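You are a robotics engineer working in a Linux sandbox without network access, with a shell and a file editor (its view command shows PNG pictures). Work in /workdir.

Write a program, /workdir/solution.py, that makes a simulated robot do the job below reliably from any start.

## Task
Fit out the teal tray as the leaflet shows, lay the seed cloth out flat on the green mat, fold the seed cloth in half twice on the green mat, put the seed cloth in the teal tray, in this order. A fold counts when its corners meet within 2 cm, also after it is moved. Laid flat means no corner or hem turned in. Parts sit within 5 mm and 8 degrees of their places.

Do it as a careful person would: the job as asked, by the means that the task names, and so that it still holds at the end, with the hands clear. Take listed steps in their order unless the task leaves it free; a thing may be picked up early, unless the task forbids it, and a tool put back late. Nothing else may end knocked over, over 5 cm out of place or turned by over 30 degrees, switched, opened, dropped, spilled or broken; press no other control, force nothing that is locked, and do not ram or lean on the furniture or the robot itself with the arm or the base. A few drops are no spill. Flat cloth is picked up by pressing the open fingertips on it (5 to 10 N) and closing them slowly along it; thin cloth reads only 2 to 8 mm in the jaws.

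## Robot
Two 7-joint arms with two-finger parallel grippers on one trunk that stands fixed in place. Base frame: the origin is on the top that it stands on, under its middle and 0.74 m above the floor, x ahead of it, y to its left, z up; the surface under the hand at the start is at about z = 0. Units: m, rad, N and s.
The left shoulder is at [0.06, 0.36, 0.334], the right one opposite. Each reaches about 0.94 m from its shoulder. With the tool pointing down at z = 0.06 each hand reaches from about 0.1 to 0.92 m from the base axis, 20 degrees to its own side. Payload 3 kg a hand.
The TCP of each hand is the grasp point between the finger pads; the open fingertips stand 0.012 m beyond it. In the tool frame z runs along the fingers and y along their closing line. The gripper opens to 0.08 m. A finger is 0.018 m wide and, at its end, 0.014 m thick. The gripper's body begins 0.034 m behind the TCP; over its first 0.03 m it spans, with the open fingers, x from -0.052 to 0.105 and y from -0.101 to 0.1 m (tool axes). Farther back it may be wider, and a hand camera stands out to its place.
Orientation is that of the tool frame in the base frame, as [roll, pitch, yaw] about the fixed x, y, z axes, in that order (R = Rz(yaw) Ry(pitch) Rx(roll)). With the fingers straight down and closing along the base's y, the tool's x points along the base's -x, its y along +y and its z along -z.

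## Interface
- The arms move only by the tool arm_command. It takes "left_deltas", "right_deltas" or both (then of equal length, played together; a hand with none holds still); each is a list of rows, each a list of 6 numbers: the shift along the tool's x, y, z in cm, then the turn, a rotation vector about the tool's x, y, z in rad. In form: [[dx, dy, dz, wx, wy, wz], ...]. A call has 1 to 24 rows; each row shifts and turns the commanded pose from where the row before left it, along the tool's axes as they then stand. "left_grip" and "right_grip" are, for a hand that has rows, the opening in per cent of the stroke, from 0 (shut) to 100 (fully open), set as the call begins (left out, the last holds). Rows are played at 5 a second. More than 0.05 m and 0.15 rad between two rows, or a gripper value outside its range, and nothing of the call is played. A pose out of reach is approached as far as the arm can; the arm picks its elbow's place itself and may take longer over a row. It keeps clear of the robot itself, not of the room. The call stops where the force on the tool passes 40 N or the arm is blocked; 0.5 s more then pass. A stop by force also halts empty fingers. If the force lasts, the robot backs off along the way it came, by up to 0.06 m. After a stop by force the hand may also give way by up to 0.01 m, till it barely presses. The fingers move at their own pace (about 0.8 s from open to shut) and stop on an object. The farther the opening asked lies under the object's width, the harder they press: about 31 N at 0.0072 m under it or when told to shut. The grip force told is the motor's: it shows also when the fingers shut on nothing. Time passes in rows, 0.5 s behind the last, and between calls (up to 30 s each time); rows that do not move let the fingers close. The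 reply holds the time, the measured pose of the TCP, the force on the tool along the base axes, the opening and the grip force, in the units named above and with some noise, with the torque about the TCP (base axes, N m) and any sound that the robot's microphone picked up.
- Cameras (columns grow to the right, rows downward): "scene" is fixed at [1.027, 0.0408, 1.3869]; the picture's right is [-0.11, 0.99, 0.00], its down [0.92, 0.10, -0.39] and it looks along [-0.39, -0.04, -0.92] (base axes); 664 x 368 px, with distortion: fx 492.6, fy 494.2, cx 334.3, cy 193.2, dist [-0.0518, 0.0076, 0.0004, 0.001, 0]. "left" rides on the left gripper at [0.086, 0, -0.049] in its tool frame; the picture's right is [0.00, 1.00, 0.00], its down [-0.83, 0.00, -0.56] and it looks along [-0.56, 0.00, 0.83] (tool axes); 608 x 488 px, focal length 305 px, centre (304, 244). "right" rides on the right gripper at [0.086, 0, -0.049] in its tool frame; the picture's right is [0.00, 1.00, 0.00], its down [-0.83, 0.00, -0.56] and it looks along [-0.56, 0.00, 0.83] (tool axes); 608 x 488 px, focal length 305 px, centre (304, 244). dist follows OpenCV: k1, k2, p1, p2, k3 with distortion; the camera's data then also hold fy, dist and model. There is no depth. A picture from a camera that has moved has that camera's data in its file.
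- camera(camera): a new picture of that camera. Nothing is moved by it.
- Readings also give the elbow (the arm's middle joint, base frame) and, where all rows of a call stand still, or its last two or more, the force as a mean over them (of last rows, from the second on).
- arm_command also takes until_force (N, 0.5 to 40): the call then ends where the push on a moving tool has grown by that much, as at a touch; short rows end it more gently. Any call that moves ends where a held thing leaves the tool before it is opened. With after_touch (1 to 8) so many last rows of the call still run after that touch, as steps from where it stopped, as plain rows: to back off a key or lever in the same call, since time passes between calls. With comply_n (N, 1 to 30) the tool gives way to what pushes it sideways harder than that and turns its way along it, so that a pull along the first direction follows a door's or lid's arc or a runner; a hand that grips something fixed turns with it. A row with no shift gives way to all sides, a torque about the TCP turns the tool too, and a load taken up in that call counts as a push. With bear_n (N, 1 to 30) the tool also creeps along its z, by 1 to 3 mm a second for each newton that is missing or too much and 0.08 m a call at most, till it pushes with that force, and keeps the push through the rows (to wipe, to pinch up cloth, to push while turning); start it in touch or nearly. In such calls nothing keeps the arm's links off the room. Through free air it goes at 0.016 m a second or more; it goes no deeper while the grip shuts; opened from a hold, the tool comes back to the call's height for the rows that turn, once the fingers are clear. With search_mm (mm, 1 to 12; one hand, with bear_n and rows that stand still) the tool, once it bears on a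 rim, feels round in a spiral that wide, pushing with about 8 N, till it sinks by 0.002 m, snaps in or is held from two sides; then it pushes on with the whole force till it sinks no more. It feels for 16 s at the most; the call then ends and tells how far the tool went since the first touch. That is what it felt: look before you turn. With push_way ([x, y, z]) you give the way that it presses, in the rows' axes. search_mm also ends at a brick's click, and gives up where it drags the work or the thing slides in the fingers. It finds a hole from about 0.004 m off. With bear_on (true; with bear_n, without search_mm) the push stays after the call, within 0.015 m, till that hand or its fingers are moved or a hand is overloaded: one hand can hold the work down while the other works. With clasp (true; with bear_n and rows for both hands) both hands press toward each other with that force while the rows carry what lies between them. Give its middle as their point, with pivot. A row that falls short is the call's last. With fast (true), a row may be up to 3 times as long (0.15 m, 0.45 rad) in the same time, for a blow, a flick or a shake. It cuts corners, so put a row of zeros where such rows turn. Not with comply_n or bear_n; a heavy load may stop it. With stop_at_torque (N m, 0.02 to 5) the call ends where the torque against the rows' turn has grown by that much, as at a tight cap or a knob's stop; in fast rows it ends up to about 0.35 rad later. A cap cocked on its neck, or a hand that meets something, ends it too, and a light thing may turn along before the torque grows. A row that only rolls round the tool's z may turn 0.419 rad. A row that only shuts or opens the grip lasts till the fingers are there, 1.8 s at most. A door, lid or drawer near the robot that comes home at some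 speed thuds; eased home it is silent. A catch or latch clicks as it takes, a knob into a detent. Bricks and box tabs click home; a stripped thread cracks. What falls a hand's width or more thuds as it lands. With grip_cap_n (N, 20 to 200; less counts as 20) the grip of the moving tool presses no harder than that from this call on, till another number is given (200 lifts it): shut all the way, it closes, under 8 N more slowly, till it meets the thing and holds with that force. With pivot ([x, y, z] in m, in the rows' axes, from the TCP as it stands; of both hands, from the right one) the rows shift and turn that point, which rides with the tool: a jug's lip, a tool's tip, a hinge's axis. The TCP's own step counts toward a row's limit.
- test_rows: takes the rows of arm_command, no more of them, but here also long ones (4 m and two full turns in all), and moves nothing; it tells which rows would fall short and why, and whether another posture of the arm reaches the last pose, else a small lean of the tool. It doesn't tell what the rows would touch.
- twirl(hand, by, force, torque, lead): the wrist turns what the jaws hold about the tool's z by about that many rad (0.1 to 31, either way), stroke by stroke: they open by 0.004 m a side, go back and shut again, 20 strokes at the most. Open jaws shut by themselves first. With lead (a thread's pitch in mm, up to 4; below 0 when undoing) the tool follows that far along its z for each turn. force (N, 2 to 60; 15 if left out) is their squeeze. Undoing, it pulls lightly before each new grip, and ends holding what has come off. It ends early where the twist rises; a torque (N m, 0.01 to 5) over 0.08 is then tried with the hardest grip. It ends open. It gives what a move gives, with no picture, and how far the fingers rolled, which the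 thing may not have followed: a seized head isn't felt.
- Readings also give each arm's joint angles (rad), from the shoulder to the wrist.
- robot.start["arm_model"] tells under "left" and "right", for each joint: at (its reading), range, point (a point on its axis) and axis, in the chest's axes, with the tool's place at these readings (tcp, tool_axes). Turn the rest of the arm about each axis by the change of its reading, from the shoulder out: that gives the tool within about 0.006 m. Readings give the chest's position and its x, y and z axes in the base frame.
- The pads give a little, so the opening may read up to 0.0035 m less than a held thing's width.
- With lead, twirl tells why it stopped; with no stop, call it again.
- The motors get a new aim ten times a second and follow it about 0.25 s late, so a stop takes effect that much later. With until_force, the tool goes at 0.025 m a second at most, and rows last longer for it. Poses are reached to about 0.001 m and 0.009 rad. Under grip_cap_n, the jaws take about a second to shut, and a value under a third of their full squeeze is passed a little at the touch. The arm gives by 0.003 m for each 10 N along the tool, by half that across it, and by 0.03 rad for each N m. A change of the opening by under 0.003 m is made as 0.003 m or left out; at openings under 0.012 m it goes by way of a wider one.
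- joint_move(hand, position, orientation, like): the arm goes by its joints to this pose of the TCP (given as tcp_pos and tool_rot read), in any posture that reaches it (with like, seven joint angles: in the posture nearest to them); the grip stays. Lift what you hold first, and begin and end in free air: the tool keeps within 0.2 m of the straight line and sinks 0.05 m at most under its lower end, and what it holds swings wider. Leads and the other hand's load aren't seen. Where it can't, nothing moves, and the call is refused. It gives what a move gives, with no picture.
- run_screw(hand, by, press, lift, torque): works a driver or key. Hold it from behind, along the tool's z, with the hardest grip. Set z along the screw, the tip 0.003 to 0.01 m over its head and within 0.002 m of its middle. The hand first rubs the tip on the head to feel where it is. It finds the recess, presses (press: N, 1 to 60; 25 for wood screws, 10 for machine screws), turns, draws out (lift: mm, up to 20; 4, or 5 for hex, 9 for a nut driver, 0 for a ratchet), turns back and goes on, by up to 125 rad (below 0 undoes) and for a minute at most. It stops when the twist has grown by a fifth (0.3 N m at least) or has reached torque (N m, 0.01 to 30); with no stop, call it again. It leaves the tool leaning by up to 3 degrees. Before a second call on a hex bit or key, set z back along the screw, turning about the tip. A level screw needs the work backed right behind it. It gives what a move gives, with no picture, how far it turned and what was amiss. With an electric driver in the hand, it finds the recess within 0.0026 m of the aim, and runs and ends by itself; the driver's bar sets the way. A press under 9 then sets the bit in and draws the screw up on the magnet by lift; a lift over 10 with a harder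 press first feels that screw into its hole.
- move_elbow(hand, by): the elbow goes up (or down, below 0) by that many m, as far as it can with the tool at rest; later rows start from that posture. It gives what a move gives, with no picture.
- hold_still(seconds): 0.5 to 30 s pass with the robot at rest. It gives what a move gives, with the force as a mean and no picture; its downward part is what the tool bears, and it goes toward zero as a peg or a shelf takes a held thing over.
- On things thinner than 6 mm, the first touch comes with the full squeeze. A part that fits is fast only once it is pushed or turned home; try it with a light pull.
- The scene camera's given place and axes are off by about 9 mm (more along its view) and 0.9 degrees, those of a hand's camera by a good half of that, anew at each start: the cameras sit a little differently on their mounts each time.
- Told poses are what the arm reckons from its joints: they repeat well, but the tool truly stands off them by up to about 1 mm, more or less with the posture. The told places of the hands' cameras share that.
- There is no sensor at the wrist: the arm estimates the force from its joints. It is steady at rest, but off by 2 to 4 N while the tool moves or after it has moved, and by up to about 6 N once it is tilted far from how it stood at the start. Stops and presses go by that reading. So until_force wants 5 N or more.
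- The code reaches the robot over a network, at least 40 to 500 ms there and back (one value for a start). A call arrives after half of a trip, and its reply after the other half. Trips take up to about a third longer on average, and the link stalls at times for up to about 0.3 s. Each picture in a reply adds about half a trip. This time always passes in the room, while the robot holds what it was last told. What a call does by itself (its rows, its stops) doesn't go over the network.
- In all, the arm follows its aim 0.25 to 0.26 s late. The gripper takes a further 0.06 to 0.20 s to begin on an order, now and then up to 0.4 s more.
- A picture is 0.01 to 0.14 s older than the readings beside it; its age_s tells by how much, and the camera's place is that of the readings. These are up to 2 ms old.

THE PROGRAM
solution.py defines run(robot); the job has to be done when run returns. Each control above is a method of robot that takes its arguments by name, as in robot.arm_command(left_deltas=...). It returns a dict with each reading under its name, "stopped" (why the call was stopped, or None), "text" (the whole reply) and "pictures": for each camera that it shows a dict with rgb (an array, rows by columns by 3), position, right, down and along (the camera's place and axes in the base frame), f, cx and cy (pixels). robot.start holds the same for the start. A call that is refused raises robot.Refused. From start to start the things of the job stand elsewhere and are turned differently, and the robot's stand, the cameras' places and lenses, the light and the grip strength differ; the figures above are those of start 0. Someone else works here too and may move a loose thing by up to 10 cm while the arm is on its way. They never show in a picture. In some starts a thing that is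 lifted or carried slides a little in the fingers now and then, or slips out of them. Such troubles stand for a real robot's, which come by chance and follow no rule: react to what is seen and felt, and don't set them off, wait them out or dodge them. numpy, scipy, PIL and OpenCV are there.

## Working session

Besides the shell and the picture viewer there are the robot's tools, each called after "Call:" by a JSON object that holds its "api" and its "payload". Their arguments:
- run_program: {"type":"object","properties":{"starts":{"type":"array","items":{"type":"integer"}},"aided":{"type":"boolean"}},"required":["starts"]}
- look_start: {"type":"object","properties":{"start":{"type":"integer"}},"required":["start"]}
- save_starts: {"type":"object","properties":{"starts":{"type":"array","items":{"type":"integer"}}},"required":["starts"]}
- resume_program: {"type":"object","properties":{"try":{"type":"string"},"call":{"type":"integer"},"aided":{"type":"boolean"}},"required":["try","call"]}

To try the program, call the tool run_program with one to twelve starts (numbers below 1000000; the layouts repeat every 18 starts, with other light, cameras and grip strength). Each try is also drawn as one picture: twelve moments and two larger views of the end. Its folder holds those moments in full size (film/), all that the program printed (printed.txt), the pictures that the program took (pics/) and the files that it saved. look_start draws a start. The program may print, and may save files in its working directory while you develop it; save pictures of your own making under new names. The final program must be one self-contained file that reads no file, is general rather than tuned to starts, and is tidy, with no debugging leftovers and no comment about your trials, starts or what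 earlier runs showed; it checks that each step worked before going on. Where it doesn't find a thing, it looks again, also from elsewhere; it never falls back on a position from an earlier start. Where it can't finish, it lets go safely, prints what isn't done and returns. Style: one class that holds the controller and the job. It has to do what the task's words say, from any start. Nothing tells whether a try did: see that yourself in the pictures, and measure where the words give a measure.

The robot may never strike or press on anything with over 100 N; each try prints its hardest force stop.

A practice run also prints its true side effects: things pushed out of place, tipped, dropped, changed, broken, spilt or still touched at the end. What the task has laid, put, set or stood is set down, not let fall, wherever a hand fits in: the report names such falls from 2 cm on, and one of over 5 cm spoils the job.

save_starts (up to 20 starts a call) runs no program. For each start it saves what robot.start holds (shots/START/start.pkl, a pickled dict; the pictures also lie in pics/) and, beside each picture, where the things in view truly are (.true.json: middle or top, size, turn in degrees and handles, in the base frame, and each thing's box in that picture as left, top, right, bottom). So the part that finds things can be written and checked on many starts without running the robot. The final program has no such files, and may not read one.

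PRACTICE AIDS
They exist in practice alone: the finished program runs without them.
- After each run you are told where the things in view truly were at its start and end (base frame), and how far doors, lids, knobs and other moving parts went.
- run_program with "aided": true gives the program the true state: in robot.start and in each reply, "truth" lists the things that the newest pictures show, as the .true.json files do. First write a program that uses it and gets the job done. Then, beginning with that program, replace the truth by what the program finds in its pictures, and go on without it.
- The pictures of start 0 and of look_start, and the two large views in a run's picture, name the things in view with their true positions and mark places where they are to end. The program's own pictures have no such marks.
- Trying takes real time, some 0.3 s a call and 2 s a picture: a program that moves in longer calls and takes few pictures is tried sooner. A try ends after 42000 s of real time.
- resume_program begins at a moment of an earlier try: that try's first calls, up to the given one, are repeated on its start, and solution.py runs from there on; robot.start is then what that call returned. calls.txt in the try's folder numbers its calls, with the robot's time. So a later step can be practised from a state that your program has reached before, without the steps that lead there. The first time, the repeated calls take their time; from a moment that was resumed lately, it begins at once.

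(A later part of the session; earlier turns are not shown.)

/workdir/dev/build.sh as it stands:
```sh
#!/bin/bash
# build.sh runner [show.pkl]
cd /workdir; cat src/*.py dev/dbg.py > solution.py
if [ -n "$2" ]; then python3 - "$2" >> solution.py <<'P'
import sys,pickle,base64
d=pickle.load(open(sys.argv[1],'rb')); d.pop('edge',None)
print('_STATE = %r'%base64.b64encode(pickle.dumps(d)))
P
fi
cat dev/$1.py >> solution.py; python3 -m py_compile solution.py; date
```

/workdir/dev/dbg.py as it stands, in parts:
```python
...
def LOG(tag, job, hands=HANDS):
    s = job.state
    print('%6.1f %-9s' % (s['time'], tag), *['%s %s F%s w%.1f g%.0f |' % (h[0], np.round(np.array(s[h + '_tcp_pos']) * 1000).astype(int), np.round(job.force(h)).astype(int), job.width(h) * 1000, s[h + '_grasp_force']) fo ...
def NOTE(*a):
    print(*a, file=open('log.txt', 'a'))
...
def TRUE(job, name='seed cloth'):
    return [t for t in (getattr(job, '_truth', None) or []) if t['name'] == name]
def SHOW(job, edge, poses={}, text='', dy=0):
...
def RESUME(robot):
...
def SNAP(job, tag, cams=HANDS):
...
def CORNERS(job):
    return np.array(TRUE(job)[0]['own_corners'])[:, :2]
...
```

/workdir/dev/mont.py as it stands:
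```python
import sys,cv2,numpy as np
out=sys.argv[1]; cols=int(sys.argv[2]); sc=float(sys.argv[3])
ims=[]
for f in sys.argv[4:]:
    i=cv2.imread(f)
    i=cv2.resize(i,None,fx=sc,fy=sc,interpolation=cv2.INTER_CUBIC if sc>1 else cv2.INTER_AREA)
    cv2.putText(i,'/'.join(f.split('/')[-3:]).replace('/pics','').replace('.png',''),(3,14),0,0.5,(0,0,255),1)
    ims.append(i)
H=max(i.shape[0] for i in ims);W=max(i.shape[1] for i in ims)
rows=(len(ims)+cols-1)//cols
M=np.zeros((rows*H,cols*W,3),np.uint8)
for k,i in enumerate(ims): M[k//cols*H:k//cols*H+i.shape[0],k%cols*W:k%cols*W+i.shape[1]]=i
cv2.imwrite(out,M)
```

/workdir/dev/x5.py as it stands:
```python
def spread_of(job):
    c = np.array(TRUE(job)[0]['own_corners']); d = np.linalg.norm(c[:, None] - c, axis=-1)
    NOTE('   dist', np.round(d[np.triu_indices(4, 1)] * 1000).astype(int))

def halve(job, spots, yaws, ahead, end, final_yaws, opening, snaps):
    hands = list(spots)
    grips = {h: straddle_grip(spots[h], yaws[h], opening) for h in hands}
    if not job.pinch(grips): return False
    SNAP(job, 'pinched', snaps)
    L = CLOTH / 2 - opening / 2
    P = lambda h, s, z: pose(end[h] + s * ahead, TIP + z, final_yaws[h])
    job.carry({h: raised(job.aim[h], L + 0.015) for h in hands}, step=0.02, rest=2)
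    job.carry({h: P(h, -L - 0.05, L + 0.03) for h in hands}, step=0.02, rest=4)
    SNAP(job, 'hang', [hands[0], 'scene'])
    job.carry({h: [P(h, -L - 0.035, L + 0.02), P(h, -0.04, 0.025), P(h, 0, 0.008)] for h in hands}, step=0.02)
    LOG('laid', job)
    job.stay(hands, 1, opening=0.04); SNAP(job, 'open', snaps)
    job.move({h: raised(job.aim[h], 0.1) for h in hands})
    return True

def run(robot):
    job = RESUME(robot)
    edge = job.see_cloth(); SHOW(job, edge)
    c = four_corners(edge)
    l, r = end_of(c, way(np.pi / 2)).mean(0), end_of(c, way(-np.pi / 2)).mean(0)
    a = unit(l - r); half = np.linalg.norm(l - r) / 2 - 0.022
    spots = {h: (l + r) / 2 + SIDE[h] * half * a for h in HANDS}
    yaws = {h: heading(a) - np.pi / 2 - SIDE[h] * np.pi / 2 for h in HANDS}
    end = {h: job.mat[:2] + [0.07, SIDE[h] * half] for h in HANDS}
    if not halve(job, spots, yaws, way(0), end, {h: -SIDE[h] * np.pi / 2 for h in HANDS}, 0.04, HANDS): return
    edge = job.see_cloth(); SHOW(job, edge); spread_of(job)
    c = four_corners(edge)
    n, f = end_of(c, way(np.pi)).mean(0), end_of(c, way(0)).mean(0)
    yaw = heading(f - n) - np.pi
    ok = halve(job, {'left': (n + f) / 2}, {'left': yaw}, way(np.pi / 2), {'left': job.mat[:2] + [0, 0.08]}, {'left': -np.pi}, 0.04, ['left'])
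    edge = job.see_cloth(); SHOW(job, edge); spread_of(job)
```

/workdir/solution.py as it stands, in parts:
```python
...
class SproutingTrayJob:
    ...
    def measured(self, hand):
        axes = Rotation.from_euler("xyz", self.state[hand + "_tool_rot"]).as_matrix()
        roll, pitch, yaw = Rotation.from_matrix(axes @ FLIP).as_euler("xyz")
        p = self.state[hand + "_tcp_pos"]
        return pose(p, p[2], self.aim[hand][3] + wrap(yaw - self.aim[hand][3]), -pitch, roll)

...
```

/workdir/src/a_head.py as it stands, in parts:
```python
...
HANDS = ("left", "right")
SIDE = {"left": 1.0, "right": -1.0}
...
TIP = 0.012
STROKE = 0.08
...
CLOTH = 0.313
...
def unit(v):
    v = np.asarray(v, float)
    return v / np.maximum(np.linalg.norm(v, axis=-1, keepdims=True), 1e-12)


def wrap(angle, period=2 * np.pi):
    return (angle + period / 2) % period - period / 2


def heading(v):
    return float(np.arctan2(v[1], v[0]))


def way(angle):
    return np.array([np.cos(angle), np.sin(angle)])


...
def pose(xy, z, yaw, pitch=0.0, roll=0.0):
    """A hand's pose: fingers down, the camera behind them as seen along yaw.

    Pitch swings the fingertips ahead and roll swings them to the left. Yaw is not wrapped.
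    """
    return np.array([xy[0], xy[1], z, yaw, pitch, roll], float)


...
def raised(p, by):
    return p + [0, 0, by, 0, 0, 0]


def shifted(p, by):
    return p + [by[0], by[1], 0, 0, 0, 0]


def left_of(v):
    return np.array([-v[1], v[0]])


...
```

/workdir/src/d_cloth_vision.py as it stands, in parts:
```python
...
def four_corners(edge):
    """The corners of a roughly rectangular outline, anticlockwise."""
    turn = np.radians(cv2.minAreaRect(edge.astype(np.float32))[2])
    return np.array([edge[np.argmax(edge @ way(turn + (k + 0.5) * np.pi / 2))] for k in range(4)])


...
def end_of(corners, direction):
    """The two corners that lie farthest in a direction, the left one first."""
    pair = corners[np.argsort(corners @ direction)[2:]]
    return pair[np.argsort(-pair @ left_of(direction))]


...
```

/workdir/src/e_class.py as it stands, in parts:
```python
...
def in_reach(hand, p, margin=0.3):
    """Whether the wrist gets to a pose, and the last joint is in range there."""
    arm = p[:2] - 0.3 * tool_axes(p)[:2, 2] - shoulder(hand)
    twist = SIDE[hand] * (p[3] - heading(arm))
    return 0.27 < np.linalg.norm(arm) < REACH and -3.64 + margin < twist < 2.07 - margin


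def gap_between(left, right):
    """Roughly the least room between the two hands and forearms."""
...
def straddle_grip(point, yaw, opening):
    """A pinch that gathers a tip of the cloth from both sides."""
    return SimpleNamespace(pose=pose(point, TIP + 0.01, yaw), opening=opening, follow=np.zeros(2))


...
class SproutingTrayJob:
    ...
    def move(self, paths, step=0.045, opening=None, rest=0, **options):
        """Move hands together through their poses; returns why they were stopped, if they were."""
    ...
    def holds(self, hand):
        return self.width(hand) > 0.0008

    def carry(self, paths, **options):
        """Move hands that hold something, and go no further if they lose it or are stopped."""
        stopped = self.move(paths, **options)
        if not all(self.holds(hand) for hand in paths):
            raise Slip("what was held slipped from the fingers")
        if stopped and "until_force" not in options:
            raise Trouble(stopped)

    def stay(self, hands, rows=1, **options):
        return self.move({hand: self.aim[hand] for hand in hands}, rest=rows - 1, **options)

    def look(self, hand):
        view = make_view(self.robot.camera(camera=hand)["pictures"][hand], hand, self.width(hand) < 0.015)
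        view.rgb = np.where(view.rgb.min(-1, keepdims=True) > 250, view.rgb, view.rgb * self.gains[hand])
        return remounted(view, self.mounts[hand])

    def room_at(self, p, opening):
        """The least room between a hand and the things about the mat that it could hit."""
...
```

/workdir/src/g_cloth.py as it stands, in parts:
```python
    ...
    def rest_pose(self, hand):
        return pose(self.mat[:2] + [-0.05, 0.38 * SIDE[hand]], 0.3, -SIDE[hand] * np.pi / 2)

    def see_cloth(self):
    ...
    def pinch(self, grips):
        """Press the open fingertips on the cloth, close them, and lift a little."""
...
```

View /workdir/v/c.png

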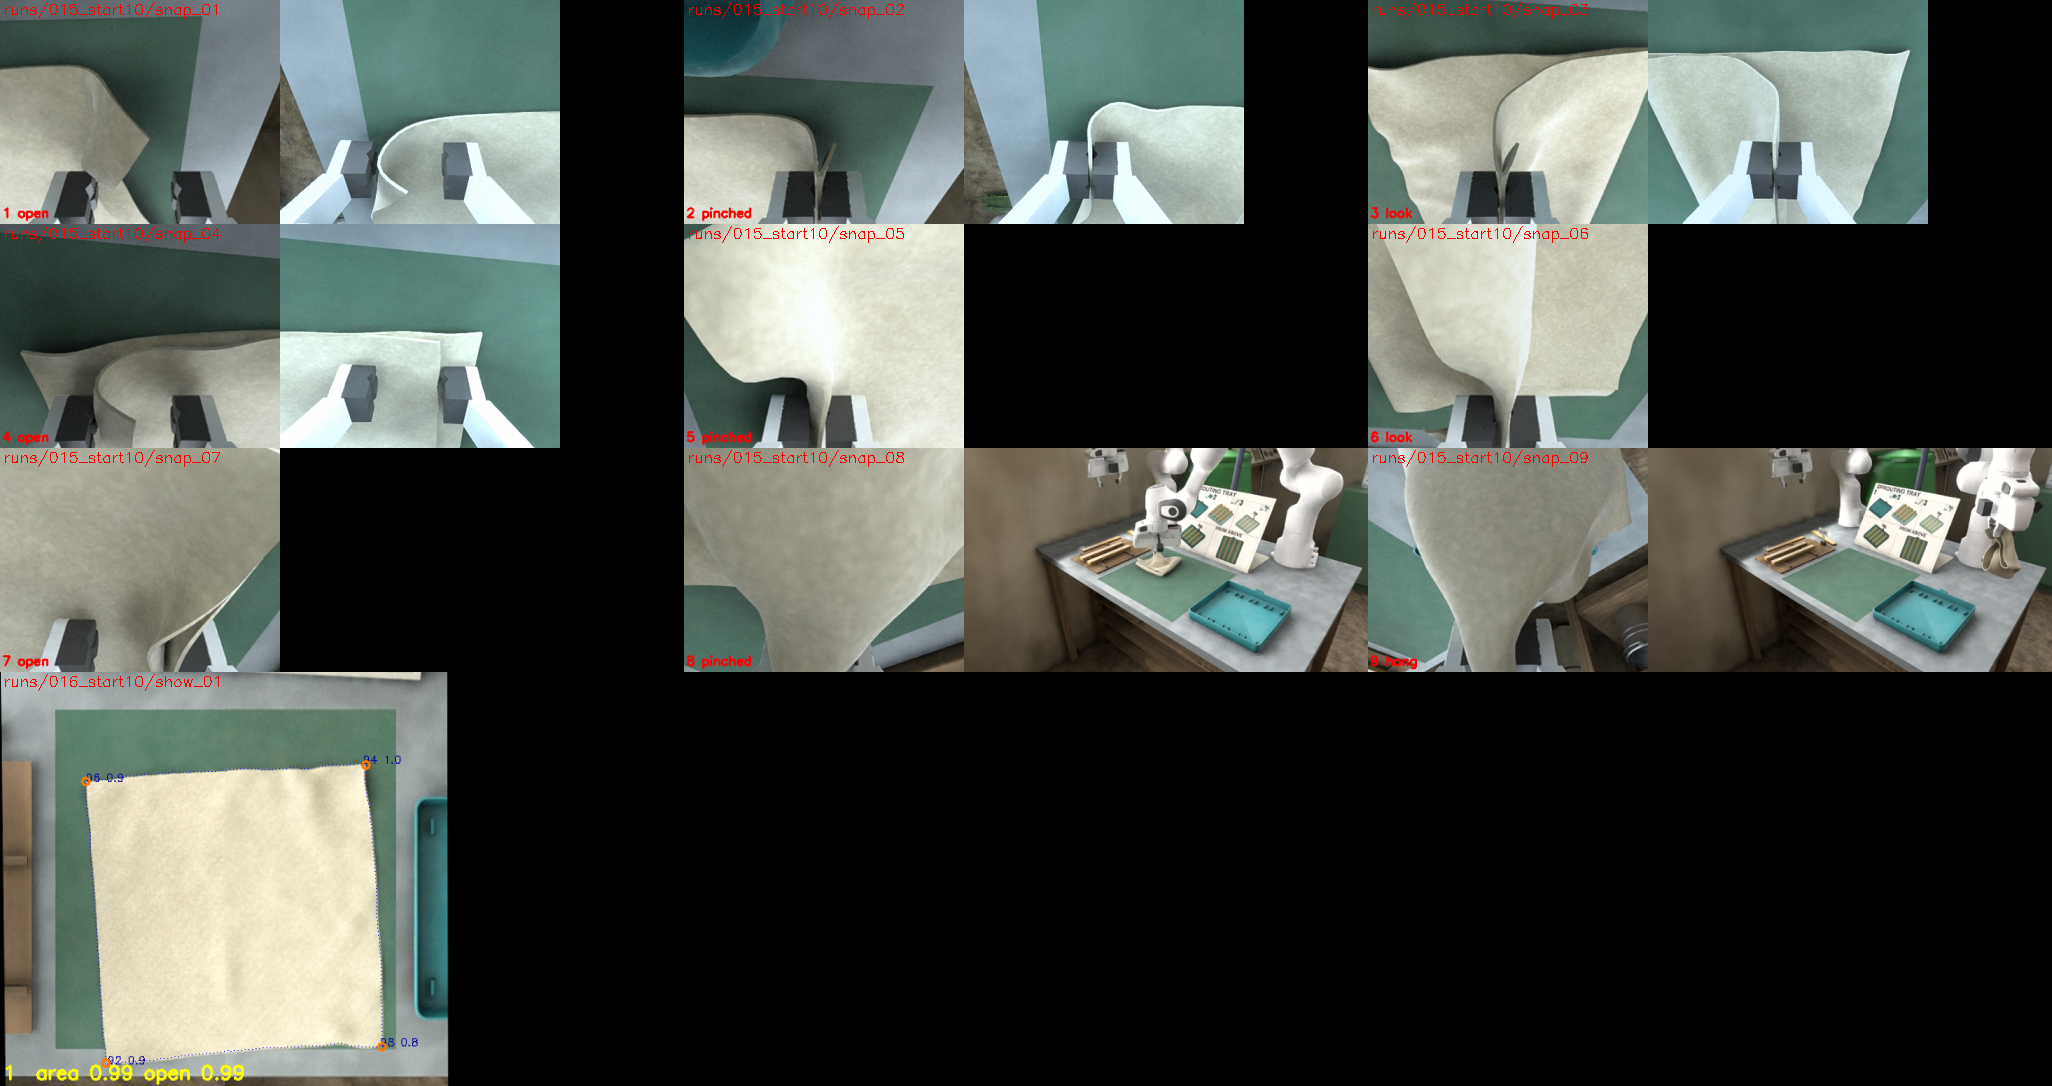

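```bash
cd /workdir && cat > dev/last.sh <<'E'
#!/bin/bash
cd /workdir; R=${3:-$(ls -d runs/* | tail -1)}; echo $R; cut -c1-130 $R/log.txt | grep -v "shape"; tail -3 $R/printed.txt; rm -f v/a.png v/b.png
ls $R/snap_*.png >/dev/null 2>&1 && python3 dev/mont.py v/a.png ${1:-3} ${2:-0.6} $R/snap_*.png
ls $R/show_*.png >/dev/null 2>&1 && python3 dev/mont.py v/b.png 4 0.9 $R/show_*.png
python3 - <<'P'
import cv2,os,numpy as np
ims=[cv2.imread(f) for f in ('/workdir/v/a.png','/workdir/v/b.png') if os.path.exists(f)]
if ims:
    W=max(i.shape[1] for i in ims); cv2.imwrite('/workdir/v/c.png',np.vstack([np.pad(i,((0,0),(0,W-i.shape[1]),(0,0))) for i in ims]))
P
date
E
cat > dev/x6.py <<'P'

def run(robot):
    job = RESUME(robot)
    for opening, force, inset, steps in ((0.08, 8, 0.022, 1), (0.06, 8, 0.022, 1), (0.06, 8, 0.05, 1), (0.08, 8, 0.05, 1), (0.06, 12, 0.012, 1)):
        c = CORNERS(job)
        l, r = end_of(c, way(np.pi / 2)).mean(0), end_of(c, way(-np.pi / 2)).mean(0)
        a = unit(l - r); half = np.linalg.norm(l - r) / 2 - inset
        P = {h: pose((l + r) / 2 + SIDE[h] * half * a, 0.022, heading(a) - np.pi / 2 - SIDE[h] * np.pi / 2) for h in HANDS}
        job.move({h: raised(P[h], 0.03) for h in HANDS}, opening=opening)
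        job.move(P, step=0.015); job.stay(HANDS, 5, bear_n=force)
        NOTE('---', opening, force, inset); LOG('pressed', job)
        job.stay(HANDS, 1, opening=0.0, bear_n=force); LOG('pinch', job)
        SNAP(job, 'pinched')
        c = CORNERS(job); mid = (job.aim['left'] + job.aim['right'])[:2] / 2
        NOTE('  halves', np.round((c - mid) @ left_of(-a) * 1000))
        job.stay(HANDS, 1, opening=opening, bear_n=force)
        job.move({h: raised(P[h], 0.03) for h in HANDS})
        job.look('left'); NOTE('  after', np.round(CORNERS(job) * 1000).tolist(), TRUE(job)[0]['top_z'])
P
dev/build.sh x6 runs/015_start10/show_05.pkl
```

```text
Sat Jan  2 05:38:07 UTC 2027
```

Call:
{"api": "resume_program", "payload": {"try": "015_start10", "call": 74, "aided": true}}

```text
start 10: the program ran to its end; ended at 203 s after 46 calls; force stops 0; side effects: none; picture: runs/017_start10/film.png
truly, at the start (base frame, m): teal tray middle [0.533, 0.38, 0.016], turned 90.0 degrees; bamboo lath middle [0.497, -0.38, 0.006], turned -90.0 degrees; bamboo lath middle [0.56, -0.287, 0.022], turned 90.0 degrees; bamboo lath middle [0.56, -0.233, 0.022], turned 90.0 degrees; bamboo lath middle [0.326, -0.303, 0.006], turned -13.0 degrees; white seed label middle [0.391, -0.23, 0.049], turned 90.0 degrees; seed cloth middle [0.478, 0.079, 0.027], its own corners [[0.579, 0.058, 0.011], [0.503, 0.089, 0.001], [0.398, 0.093, 0.001], [0.481, 0.034, 0.029]], 14% lying open; teal tray top [0.54, 0.38, 0.016], turned 90.0 degrees; parts board middle [0.53, -0.26, 0.014], turned 90.0 degrees
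truly, at the end (base frame, m): teal tray middle [0.533, 0.38, 0.016], turned 90.0 degrees; bamboo lath middle [0.497, -0.38, 0.006], turned -90.0 degrees; bamboo lath middle [0.56, -0.287, 0.022], turned 90.0 degrees; bamboo lath middle [0.56, -0.233, 0.022], turned 90.0 degrees; seed cloth middle [0.536, 0.069, 0.004], its own corners [[0.368, 0.193, 0.003], [0.419, -0.103, 0.001], [0.697, -0.067, 0.009], [0.643, 0.241, 0.001]], 89% lying open; green mat top [0.51, 0.055, 0.0], turned 90.0 degrees; teal tray top [0.54, 0.38, 0.016], turned 90.0 degrees; parts board middle [0.53, -0.26, 0.014], turned 90.0 degrees; leaflet middle [0.183, 0.067, 0.133], turned 87.0 degrees
```

```bash
cd /workdir && dev/last.sh 3 0.6
```

```text
runs/017_start10
--- 0.08 8 0.022
 139.4 pressed   l [541 197  15] F[ 0 -1  2] w79.6 g0 | r [557 -67  14] F[ 0 -2  5] w80.1 g0 |  rt8
 145.2 pinch     l [542 197  14] F[-1 -2  7] w0.0 g22 | r [557 -66  14] F[-1 -2  9] w4.4 g4 |  rt28
   snap 1 pinched [[382, 200, 4], [445, -109, 1], [676, -96, 6], [697, 220, 1]] 0.89 0.018
  halves [-159. -114.  117.  156.]
  after [[367.0, 199.0], [405.0, -104.0], [711.0, -65.0], [659.0, 242.0]] 0.017
--- 0.06 8 0.022
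 153.6 pressed   l [515 199  14] F[ 0 -1  3] w59.8 g0 | r [554 -63  14] F[0 0 6] w59.8 g0 |  rt52
 159.3 pinch     l [516 199  14] F[ 1 -1  8] w2.9 g13 | r [554 -63  14] F[0 0 7] w4.0 g6 |  rt82
   snap 2 pinched [[381, 202, 3], [435, -107, 1], [689, -70, 5], [634, 242, 1]] 0.83 0.024
  halves [-133. -125.  132.  123.]
  after [[356.0, 189.0], [414.0, -107.0], [715.0, -60.0], [659.0, 244.0]] 0.012
--- 0.06 8 0.05
 167.0 pressed   l [517 168  14] F[-1  0  5] w59.6 g0 | r [555 -35  14] F[ 0 -1  5] w60.1 g0 |  rt109
 172.8 pinch     l [517 168  14] F[-2 -3  6] w2.2 g28 | r [554 -35  14] F[ 0 -1  8] w3.1 g9 |  rt138
   snap 3 pinched [[383, 195, 3], [444, -106, 1], [685, -71, 7], [631, 241, 1]] 0.79 0.032
  halves [-126. -122.  121.  126.]
  after [[359.0, 190.0], [417.0, -107.0], [701.0, -68.0], [660.0, 242.0]] 0.018
--- 0.08 8 0.05
 180.9 pressed   l [517 167  14] F[-1 -1  2] w79.9 g0 | r [551 -39  14] F[ 0 -2  6] w80.1 g0 |  rt180
 184.2 pinch     l [517 167  14] F[-3 -1  8] w2.2 g28 | r [551 -39  14] F[-1  0  9] w4.0 g28 |  rt209
   snap 4 pinched [[398, 202, 3], [457, -102, 1], [681, -66, 7], [619, 243, 1]] 0.73 0.033
  halves [-112. -103.  124.  113.]
  after [[361.0, 191.0], [419.0, -107.0], [714.0, -62.0], [660.0, 246.0]] 0.012
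--- 0.06 12 0.012
 192.9 pressed   l [513 207  14] F[-2 -2  7] w60.1 g0 | r [564 -72  14] F[-1 -3 10] w60.1 g0 |  rt250
 198.7 pinch     l [514 206  14] F[ 0 -1 14] w2.6 g28 | r [564 -72  14] F[ 2 -1 12] w3.7 g5 |  rt291
   snap 5 pinched [[389, 200, 3], [447, -108, 1], [691, -63, 8], [610, 241, 1]] 0.78 0.028
  halves [-124. -123.  126.  101.]
  after [[368.0, 193.0], [419.0, -103.0], [697.0, -67.0], [643.0, 241.0]] 0.022
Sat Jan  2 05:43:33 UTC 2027
```

View /workdir/v/c.png

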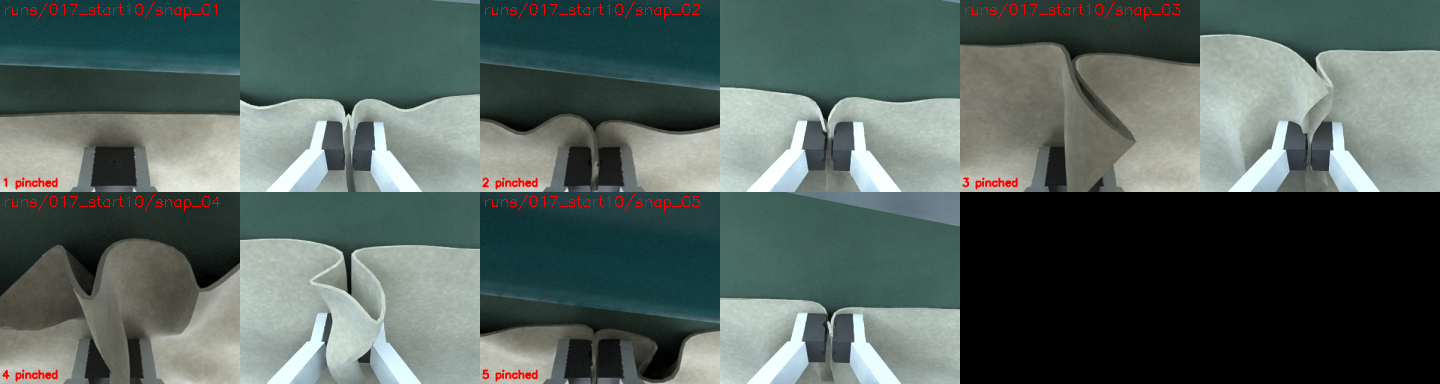

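```bash
cd /workdir && cat > dev/x6.py <<'P'

def run(robot):
    job = RESUME(robot)
    h = 'left'
    def side():
        job.look('right'); c = CORNERS(job); e = end_of(c, way(np.pi / 2)); return np.linalg.norm(e[0] - e[1]) * 1000
    for name, opening, force, inset, pitch, steps, yw in (('base', .06, 8, .022, 0, [.036], 0), ('slow', .06, 8, .022, 0, [.056, .052, .048, .044, .04, .036], 0), ('light', .06, 4, .022, 0, [.036], 0), ('hard', .06, 18, .022, 0, [.036], 0),
                  ('pitch', .06, 8, .022, 0.2, [.036], 0), ('edge', .06, 8, .003, 0, [.036], 0), ('wiggle', .06, 8, .022, 0, [.036], 0.1), ('deep', .06, 8, .06, 0, [.036], 0)):
        c = CORNERS(job)
        l, r = end_of(c, way(np.pi / 2)).mean(0), end_of(c, way(-np.pi / 2)).mean(0)
        a = unit(l - r)
        P = pose(l - inset * a, 0.022, heading(a) - np.pi, pitch)
        job.move({h: raised(P, 0.02)}, opening=opening)
        s0 = side()
        job.move({h: P}, step=0.015); job.stay([h], 5, bear_n=force)
        for s in steps:
            if yw: job.move({h: [job.aim[h] + [0, 0, 0, k * yw, 0, 0] for k in (1, 0, -1, 0)]}, opening=s, bear_n=force)
            else: job.stay([h], 2, opening=s, bear_n=force)
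        LOG(name, job, [h])
        NOTE('   side %.0f -> %.0f' % (s0, side()), TRUE(job)[0]['top_z'])
        job.stay([h], 2, opening=opening + 0.002, bear_n=force)
        job.move({h: raised(P, 0.02)})
P
dev/build.sh x6 runs/015_start10/show_05.pkl
```

```text
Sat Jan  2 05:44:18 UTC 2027
```

Call:
{"api": "resume_program", "payload": {"try": "015_start10", "call": 74, "aided": true}}

```text
start 10: the program ran to its end; ended at 221 s after 70 calls; force stops 0; side effects: none; picture: runs/018_start10/film.png
truly, at the start (base frame, m): teal tray middle [0.533, 0.38, 0.016], turned 90.0 degrees; bamboo lath middle [0.497, -0.38, 0.006], turned -90.0 degrees; bamboo lath middle [0.56, -0.287, 0.022], turned 90.0 degrees; bamboo lath middle [0.56, -0.233, 0.022], turned 90.0 degrees; bamboo lath middle [0.326, -0.303, 0.006], turned -13.0 degrees; white seed label middle [0.391, -0.23, 0.049], turned 90.0 degrees; seed cloth middle [0.478, 0.079, 0.027], its own corners [[0.579, 0.058, 0.011], [0.503, 0.089, 0.001], [0.398, 0.093, 0.001], [0.481, 0.034, 0.029]], 14% lying open; teal tray top [0.54, 0.38, 0.016], turned 90.0 degrees; parts board middle [0.53, -0.26, 0.014], turned 90.0 degrees
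truly, at the end (base frame, m): teal tray middle [0.533, 0.38, 0.016], turned 90.0 degrees; bamboo lath middle [0.497, -0.38, 0.006], turned -90.0 degrees; bamboo lath middle [0.56, -0.287, 0.022], turned 90.0 degrees; bamboo lath middle [0.56, -0.233, 0.022], turned 90.0 degrees; bamboo lath middle [0.326, -0.303, 0.006], turned -13.0 degrees; white seed label middle [0.391, -0.23, 0.049], turned 90.0 degrees; seed cloth middle [0.547, 0.071, 0.002], its own corners [[0.383, 0.211, 0.003], [0.403, -0.093, 0.001], [0.712, -0.074, 0.009], [0.691, 0.235, 0.001]], 97% lying open; green mat top [0.51, 0.055, 0.0], turned 90.0 degrees; teal tray top [0.54, 0.38, 0.016], turned 90.0 degrees; leaflet middle [0.183, 0.067, 0.133], turned 87.0 degrees; parts board middle [0.53, -0.26, 0.014], turned 90.0 degrees
```

```bash
cd /workdir && dev/last.sh 3 0.6
```

```text
runs/018_start10
 141.5 base      l [541 197  14] F[0 0 3] w35.6 g0 |  rt12
   side 314 -> 314 0.01
 158.5 slow      l [541 198  13] F[-1 -2  8] w36.3 g0 |  rt57
   side 313 -> 285 0.018
 168.8 light     l [531 204  14] F[-1  0  4] w34.1 g0 |  rt80
   side 311 -> 288 0.016
 178.2 hard      l [531 204  14] F[-3  1 17] w35.0 g2 |  rt101
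   side 312 -> 288 0.016
 188.0 pitch     l [534 202  15] F[-1 -1  9] w36.5 g0 |  rt124
   side 310 -> 290 0.016
 198.2 edge      l [533 223  14] F[-1 -2  9] w33.7 g1 |  rt150
   side 311 -> 287 0.017
 207.9 wiggle    l [534 206  14] F[-2 -1  9] w36.1 g0 |  rt181
   side 308 -> 282 0.017
 217.9 deep      l [539 169  14] F[-2 -1  8] w34.1 g1 |  rt212
   side 307 -> 281 0.017
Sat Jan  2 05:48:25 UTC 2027
```

```bash
cd /workdir && python3 - <<'P'
s=open('dev/x5.py').read()
s=s.replace('''    grips = {h: straddle_grip(spots[h], yaws[h], opening) for h in hands}
    if not job.pinch(grips): return False
''','''    if not slow_pinch(job, {h: pose(spots[h], 0.022, yaws[h]) for h in hands}, opening): return False
''').replace('def halve(','''def slow_pinch(job, P, opening, force=8):
    hands = list(P)
    idle = {hand: [job.rest_pose(hand)] * 2 for hand in HANDS if hand not in P}
    job.move({**idle, **{h: [raised(P[h], 0.15), raised(P[h], 0.025)] for h in hands}}, **{h + '_grip': 100 * opening / STROKE for h in hands})
    job.move(P, step=0.013); job.stay(hands, 5, bear_n=force); LOG('pressed', job)
    for k in range(1, 5): job.stay(hands, 1, opening=opening - 0.004 * k, bear_n=force)
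    job.stay(hands, 3, opening=0.0, bear_n=force); LOG('pinch', job)
    job.move({h: raised(job.aim[h], 0.012) for h in hands}, opening=0.0, rest=1); LOG('lifted', job)
    return all(job.holds(h) for h in hands)

def halve(''').replace("0.04, HANDS)","0.056, HANDS)").replace("0.04, ['left'])","0.056, ['left'])")
open('dev/x5.py','w').write(s)
P
dev/build.sh x5 runs/015_start10/show_05.pkl
```

```text
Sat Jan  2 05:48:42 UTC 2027
```

Call:
{"api": "resume_program", "payload": {"try": "015_start10", "call": 74, "aided": true}}

```text
start 10: the program ran to its end; ended at 208 s after 48 calls; force stops 0; side effects: none; picture: runs/019_start10/film.png
truly, at the start (base frame, m): teal tray middle [0.533, 0.38, 0.016], turned 90.0 degrees; bamboo lath middle [0.497, -0.38, 0.006], turned -90.0 degrees; bamboo lath middle [0.56, -0.287, 0.022], turned 90.0 degrees; bamboo lath middle [0.56, -0.233, 0.022], turned 90.0 degrees; bamboo lath middle [0.326, -0.303, 0.006], turned -13.0 degrees; white seed label middle [0.391, -0.23, 0.049], turned 90.0 degrees; seed cloth middle [0.478, 0.079, 0.027], its own corners [[0.579, 0.058, 0.011], [0.503, 0.089, 0.001], [0.398, 0.093, 0.001], [0.481, 0.034, 0.029]], 14% lying open; teal tray top [0.54, 0.38, 0.016], turned 90.0 degrees; parts board middle [0.53, -0.26, 0.014], turned 90.0 degrees
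truly, at the end (base frame, m): teal tray middle [0.533, 0.38, 0.016], turned 90.0 degrees; bamboo lath middle [0.497, -0.38, 0.006], turned -90.0 degrees; bamboo lath middle [0.56, -0.287, 0.022], turned 90.0 degrees; bamboo lath middle [0.56, -0.233, 0.022], turned 90.0 degrees; bamboo lath middle [0.326, -0.303, 0.006], turned -13.0 degrees; white seed label middle [0.391, -0.23, 0.049], turned 90.0 degrees; seed cloth middle [0.505, 0.065, 0.006], its own corners [[0.419, 0.023, 0.001], [0.435, -0.015, 0.006], [0.434, -0.014, 0.004], [0.437, -0.011, 0.001]], 27% lying open; green mat top [0.51, 0.055, 0.0], turned 90.0 degrees; teal tray top [0.54, 0.38, 0.016], turned 90.0 degrees; parts board middle [0.53, -0.26, 0.014], turned 90.0 degrees; leaflet middle [0.183, 0.067, 0.133], turned 87.0 degrees
```

```bash
cd /workdir && dev/last.sh 3 0.6
```

```text
runs/019_start10
   corners [[383, 211, 3], [401, -100, 1], [714, -78, 8], [696, 229, 1]] 0.99 0.01
show 1  area 0.99 open 0.99
 141.6 pressed   l [540 195  15] F[-1 -1  1] w55.7 g0 | r [556 -66  14] F[ 0 -3  5] w56.1 g0 |  rt15
 154.8 pinch     l [541 194  14] F[-2  0  8] w2.6 g9 | r [556 -66  14] F[-1 -1  8] w3.1 g4 |  rt77
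 156.0 lifted    l [540 196  22] F[ 0 -2  0] w2.4 g8 | r [555 -67  23] F[ 0 -2  0] w3.1 g3 |  rt83
   snap 1 pinched [[403, 213, 3], [422, -97, 1], [695, -82, 7], [677, 233, 1]] 0.88 0.027
   snap 2 hang [[399, 214, 13], [405, -97, 14], [417, -99, 14], [401, 213, 12]] 0.07 0.17
 167.0 laid      l [579 186  17] F[-2  0  2] w2.4 g8 | r [579 -77  16] F[2 0 1] w2.9 g3 |  rt150
   snap 3 open [[437, 214, 6], [437, -99, 3], [437, -99, 1], [441, 215, 4]] 0.51 0.013
   corners [[437, 214, 6], [437, -99, 3], [437, -99, 1], [441, 215, 4]] 0.51 0.013
show 2  area 0.51 open 0.51
   dist [313 313   5   2 314 314]
 180.5 pressed   l [512  57  14] F[-1  0  4] w56.1 g0 | r [ 458 -325  296] F[1 0 2] w79.9 g0 |  rt178
 189.2 pinch     l [513  56  14] F[-1 -1  8] w4.4 g28 | r [ 458 -326  296] F[1 0 2] w79.9 g0 |  rt212
 190.3 lifted    l [512  57  23] F[ 0 -2 -1] w4.4 g28 | r [ 458 -326  296] F[1 0 2] w79.9 g0 |  rt216
   snap 4 pinched [[413, 166, 3], [439, -84, 3], [439, -85, 1], [433, 190, 5]] 0.44 0.032
   snap 5 hang [[437, -7, 32], [449, -38, 12], [452, -31, 8], [454, -22, 10]] 0.08 0.171
 200.4 laid      l [509 135  18] F[ 1 -3  4] w4.4 g28 | r [ 458 -325  296] F[1 0 2] w79.9 g0 |  rt260
   snap 6 open [[419, 23, 1], [435, -16, 5], [434, -14, 4], [437, -11, 1]] 0.27 0.025
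   corners [[419, 23, 1], [435, -15, 6], [434, -14, 4], [437, -11, 1]] 0.27 0.025
show 3  area 0.26 open 0.27
   dist [42 40 38  2  7  5]
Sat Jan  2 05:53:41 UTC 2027
```

View /workdir/v/c.png

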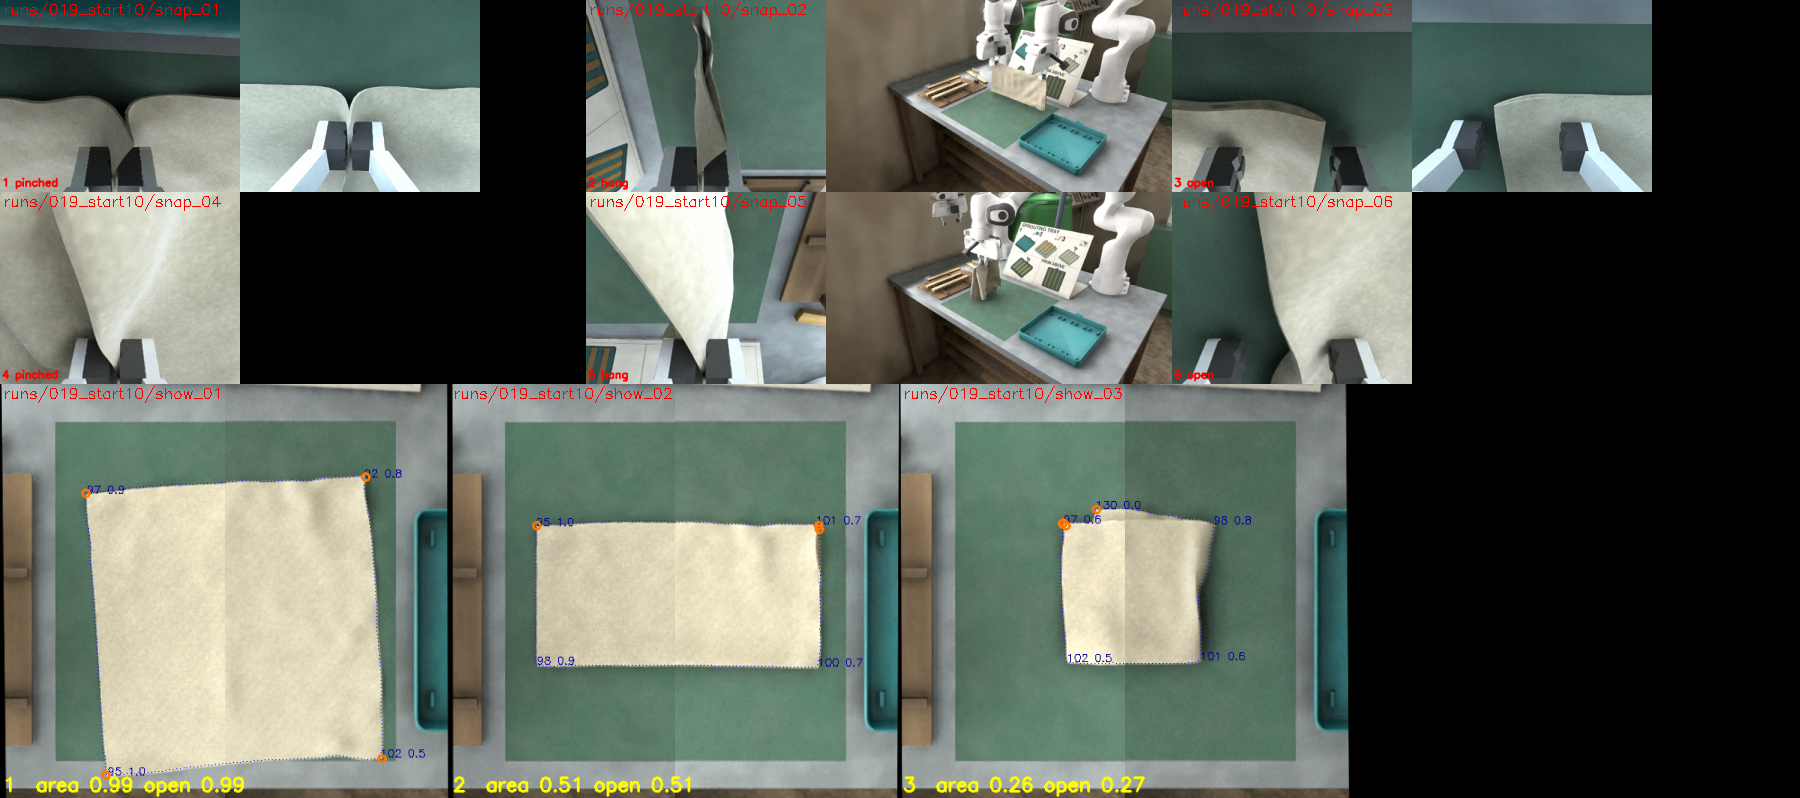

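```bash
cd /workdir && python3 - <<'P'
s=open('dev/x5.py').read()
s=s[:s.index('def halve(')]
s+='''
def halve(job, edge, along, far_hand, centre, ahead, pitch, opening, inset=0.02):
    """along: direction of the fold line, toward the left hand"""
    c = four_corners(edge)
    l, r = end_of(c, along).mean(0), end_of(c, -along).mean(0)
    a = unit(l - r); half = max(np.linalg.norm(l - r) / 2 - inset, 0.058)
    def line(mid, d, z, h):
        return pose(mid + SIDE[h] * half * d, z, wrap(heading(d) - np.pi / 2) - SIDE[h] * np.pi / 2, pitch)
    P = {h: line((l + r) / 2, a, 0.024, h) for h in HANDS}
    NOTE('gap', gap_between(P['left'], P['right']), [job.room_at(P[h], opening) for h in HANDS], [in_reach(h, P[h]) for h in HANDS])
    job.move({h: shifted(raised(P[h], 0.2), SIDE[h] * (0.03 * a + [0, 0.1])) for h in HANDS})
    if not slow_pinch(job, P, opening): return False
    SNAP(job, 'pinched')
    L = CLOTH / 2 - opening / 2
    Q = lambda h, s, z: line(centre + (s + CLOTH / 4 - opening / 2) * ahead, along, TIP + z, h)
    job.carry({h: raised(job.aim[h], L + 0.015) for h in HANDS}, step=0.02, rest=2)
    job.carry({h: Q(h, -L - 0.05, L + 0.03) for h in HANDS}, step=0.02, rest=4)
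    LOG('hang', job); SNAP(job, 'hang', ['left', 'scene'])
    job.carry({h: [Q(h, -L - 0.035, L + 0.02), Q(h, -0.04, 0.027), Q(h, 0, 0.011)] for h in HANDS}, step=0.02)
    LOG('laid', job)
    job.stay(HANDS, 1, opening=0.04); SNAP(job, 'open')
    job.move({h: [raised(job.aim[h], 0.08), shifted(raised(job.aim[h], 0.15), SIDE[h] * (0.03 * a + [0, 0.1]))] for h in HANDS})
    return True

def run(robot):
    job = RESUME(robot)
    edge = job.see_cloth(); SHOW(job, edge)
    if not halve(job, edge, way(0), 'left', job.mat[:2] + [0.03, 0], way(np.pi / 2), 0.2, 0.056): return
    edge = job.see_cloth(); SHOW(job, edge); spread_of(job)
'''
open('dev/x7.py','w').write(s)
P
grep camera runs/019_start10/calls.txt | tail -14; dev/build.sh x7 runs/019_start10/show_02.pkl
```

```text
88 156.3 s camera
89 156.7 s camera
92 163.1 s camera
93 163.5 s camera
96 168.7 s camera
97 169.0 s camera
100 172.9 s camera
101 173.3 s camera
111 190.6 s camera
114 196.4 s camera
115 196.8 s camera
118 202.0 s camera
121 207.2 s camera
122 207.6 s camera
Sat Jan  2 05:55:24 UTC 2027
```

Call:
{"api": "resume_program", "payload": {"try": "019_start10", "call": 101, "aided": true}}

```text
start 10: the program ran to its end; ended at 217 s after 28 calls; force stops 0; side effects: none; picture: runs/020_start10/film.png
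truly, at the start (base frame, m): teal tray middle [0.533, 0.38, 0.016], turned 90.0 degrees; bamboo lath middle [0.497, -0.38, 0.006], turned -90.0 degrees; bamboo lath middle [0.56, -0.287, 0.022], turned 90.0 degrees; bamboo lath middle [0.56, -0.233, 0.022], turned 90.0 degrees; bamboo lath middle [0.326, -0.303, 0.006], turned -13.0 degrees; white seed label middle [0.391, -0.23, 0.049], turned 90.0 degrees; seed cloth middle [0.478, 0.079, 0.027], its own corners [[0.579, 0.058, 0.011], [0.503, 0.089, 0.001], [0.398, 0.093, 0.001], [0.481, 0.034, 0.029]], 14% lying open; teal tray top [0.54, 0.38, 0.016], turned 90.0 degrees; parts board middle [0.53, -0.26, 0.014], turned 90.0 degrees
truly, at the end (base frame, m): teal tray middle [0.533, 0.38, 0.016], turned 90.0 degrees; bamboo lath middle [0.497, -0.38, 0.006], turned -90.0 degrees; bamboo lath middle [0.56, -0.287, 0.022], turned 90.0 degrees; bamboo lath middle [0.56, -0.233, 0.022], turned 90.0 degrees; bamboo lath middle [0.326, -0.303, 0.006], turned -13.0 degrees; white seed label middle [0.391, -0.23, 0.049], turned 90.0 degrees; seed cloth middle [0.537, 0.037, 0.004], its own corners [[0.47, -0.037, 0.002], [0.459, -0.036, 0.003], [0.457, -0.037, 0.001], [0.479, -0.048, 0.001]], 27% lying open; green mat top [0.51, 0.055, 0.0], turned 90.0 degrees; teal tray top [0.54, 0.38, 0.016], turned 90.0 degrees; parts board middle [0.53, -0.26, 0.014], turned 90.0 degrees; leaflet middle [0.183, 0.067, 0.133], turned 87.0 degrees
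```

```bash
cd /workdir && dev/last.sh 3 0.6
```

```text
runs/020_start10
   corners [[437, 214, 6], [437, -99, 3], [437, -99, 1], [441, 215, 4]] 0.51 0.013
show 1  area 0.51 open 0.51
gap 0.009224673242189854 [np.float64(0.10749190763642692), np.float64(0.07354884760914714)] [np.True_, np.True_]
 186.8 pressed   l [570  56  17] F[ 0 -1  2] w56.1 g0 | r [456  55  17] F[-1 -1  4] w55.9 g0 |  rt134
 195.6 pinch     l [570  56  16] F[ 0 -1  8] w4.4 g28 | r [457  55  17] F[ 0 -3  8] w13.0 g26 |  rt177
 196.7 lifted    l [569  57  24] F[ 0 -2 -1] w4.4 g28 | r [456  54  25] F[-1 -3 -3] w13.0 g25 |  rt184
   snap 1 pinched [[437, 194, 6], [432, -74, 3], [431, -75, 1], [440, 195, 4]] 0.44 0.029
 203.3 hang      l [598 -73 166] F[-4 -1  1] w4.4 g28 | r [482 -74 168] F[ 4  1 -1] w13.0 g25 |  rt224
   snap 2 hang [[465, -55, 15], [452, -83, 31], [456, -68, 25], [470, -54, 11]] 0.07 0.17
 207.7 laid      l [597 105  21] F[-4 -3  5] w4.8 g28 | r [482 104  21] F[ 2 -4  3] w13.0 g26 |  rt254
   snap 3 open [[470, -37, 2], [459, -36, 3], [457, -37, 1], [479, -48, 1]] 0.26 0.02
   corners [[470, -37, 2], [459, -36, 3], [457, -37, 1], [479, -48, 1]] 0.27 0.023
show 2  area 0.26 open 0.27
   dist [11 13 14  3 23 25]
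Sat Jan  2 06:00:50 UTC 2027
```

View /workdir/v/c.png

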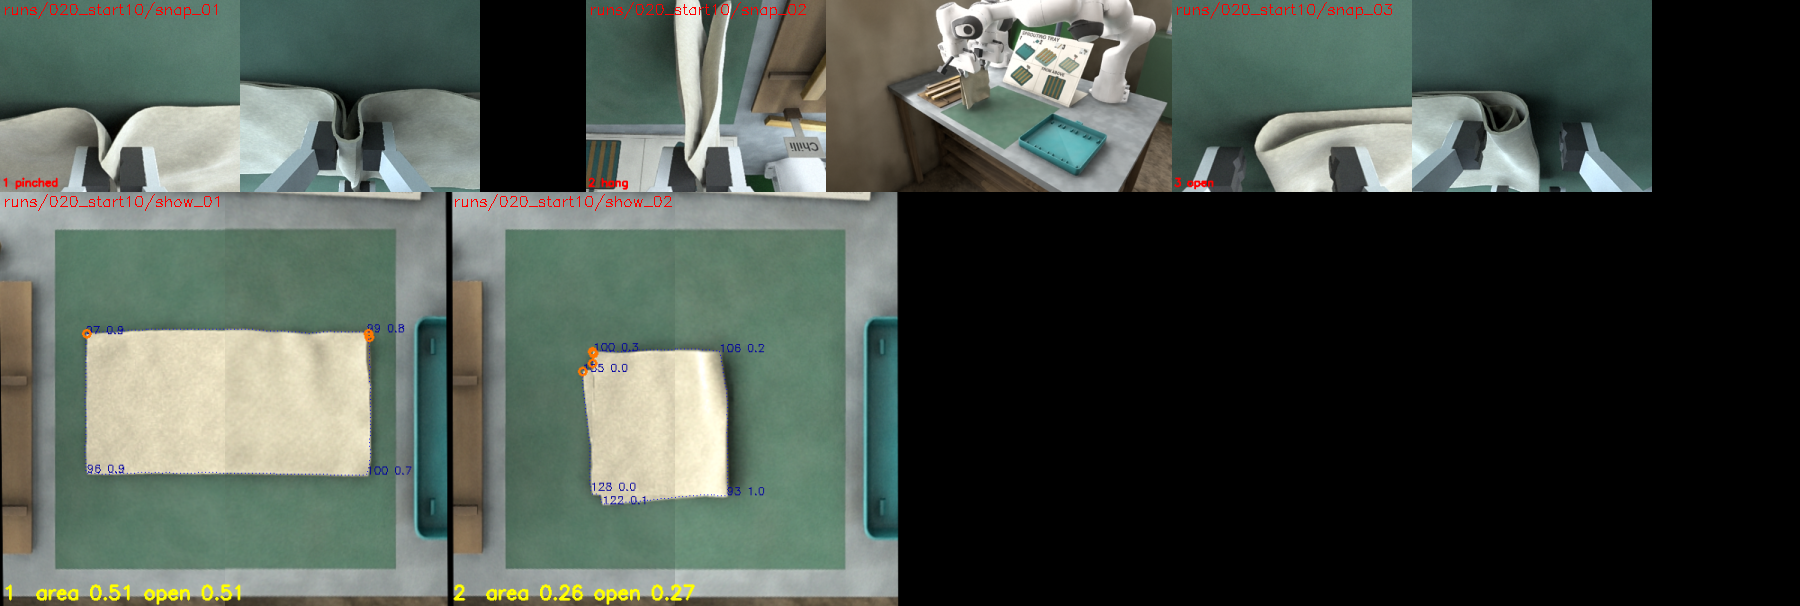

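```bash
cd /workdir && python3 - <<'P'
s=open('dev/x7.py').read()
s=s.replace("    SNAP(job, 'pinched')\n","    SNAP(job, 'pinched')\n    half = np.linalg.norm((job.aim['left'] - job.aim['right'])[:2]) / 2 - 0.0005\n")
s=s.replace("LOG('pressed', job)","LOG('pressed', job); NOTE('   roll', [np.round(job.measured(h)[5], 4) for h in hands], [np.round(job.state[h + '_torque'], 2) for h in hands])")
s=s.replace("slow_pinch(job, P, opening): return","slow_pinch(job, P, opening, FORCE): return")
s=s.replace("0.2, 0.056)","PITCH, OPEN)").replace("    edge = job.see_cloth(); SHOW(job, edge)\n    if not","    edge = job.see_cloth()\n    if not")
s=s.replace("LOG('hang', job); SNAP(job, 'hang', ['left', 'scene'])","LOG('hang', job); job.look('left'); NOTE('   hang', np.round(np.array(TRUE(job)[0]['own_corners']) * 1000).tolist())").replace("; SNAP(job, 'open')","")
open('dev/x7.py','w').write(s)
P
dev/build.sh x7 runs/019_start10/show_02.pkl; echo "FORCE, PITCH, OPEN = 8, 0.2, 0.04" >> solution.py
```

```text
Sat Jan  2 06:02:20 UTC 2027
```

Call:
{"api": "resume_program", "payload": {"try": "019_start10", "call": 101, "aided": true}}

```text
start 10: the program ran to its end; ended at 215 s after 25 calls; force stops 0; side effects: none; picture: runs/021_start10/film.png
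truly, at the start (base frame, m): teal tray middle [0.533, 0.38, 0.016], turned 90.0 degrees; bamboo lath middle [0.497, -0.38, 0.006], turned -90.0 degrees; bamboo lath middle [0.56, -0.287, 0.022], turned 90.0 degrees; bamboo lath middle [0.56, -0.233, 0.022], turned 90.0 degrees; bamboo lath middle [0.326, -0.303, 0.006], turned -13.0 degrees; white seed label middle [0.391, -0.23, 0.049], turned 90.0 degrees; seed cloth middle [0.478, 0.079, 0.027], its own corners [[0.579, 0.058, 0.011], [0.503, 0.089, 0.001], [0.398, 0.093, 0.001], [0.481, 0.034, 0.029]], 14% lying open; teal tray top [0.54, 0.38, 0.016], turned 90.0 degrees; parts board middle [0.53, -0.26, 0.014], turned 90.0 degrees
truly, at the end (base frame, m): teal tray middle [0.533, 0.38, 0.016], turned 90.0 degrees; bamboo lath middle [0.497, -0.38, 0.006], turned -90.0 degrees; bamboo lath middle [0.56, -0.287, 0.022], turned 90.0 degrees; bamboo lath middle [0.56, -0.233, 0.022], turned 90.0 degrees; bamboo lath middle [0.326, -0.303, 0.006], turned -13.0 degrees; white seed label middle [0.391, -0.23, 0.049], turned 90.0 degrees; seed cloth middle [0.541, 0.041, 0.005], its own corners [[0.463, -0.02, 0.001], [0.475, -0.045, 0.002], [0.471, -0.043, 0.001], [0.467, -0.025, 0.001]], 26% lying open; green mat top [0.51, 0.055, 0.0], turned 90.0 degrees; teal tray top [0.54, 0.38, 0.016], turned 90.0 degrees; parts board middle [0.53, -0.26, 0.014], turned 90.0 degrees; leaflet middle [0.183, 0.067, 0.133], turned 87.0 degrees
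```

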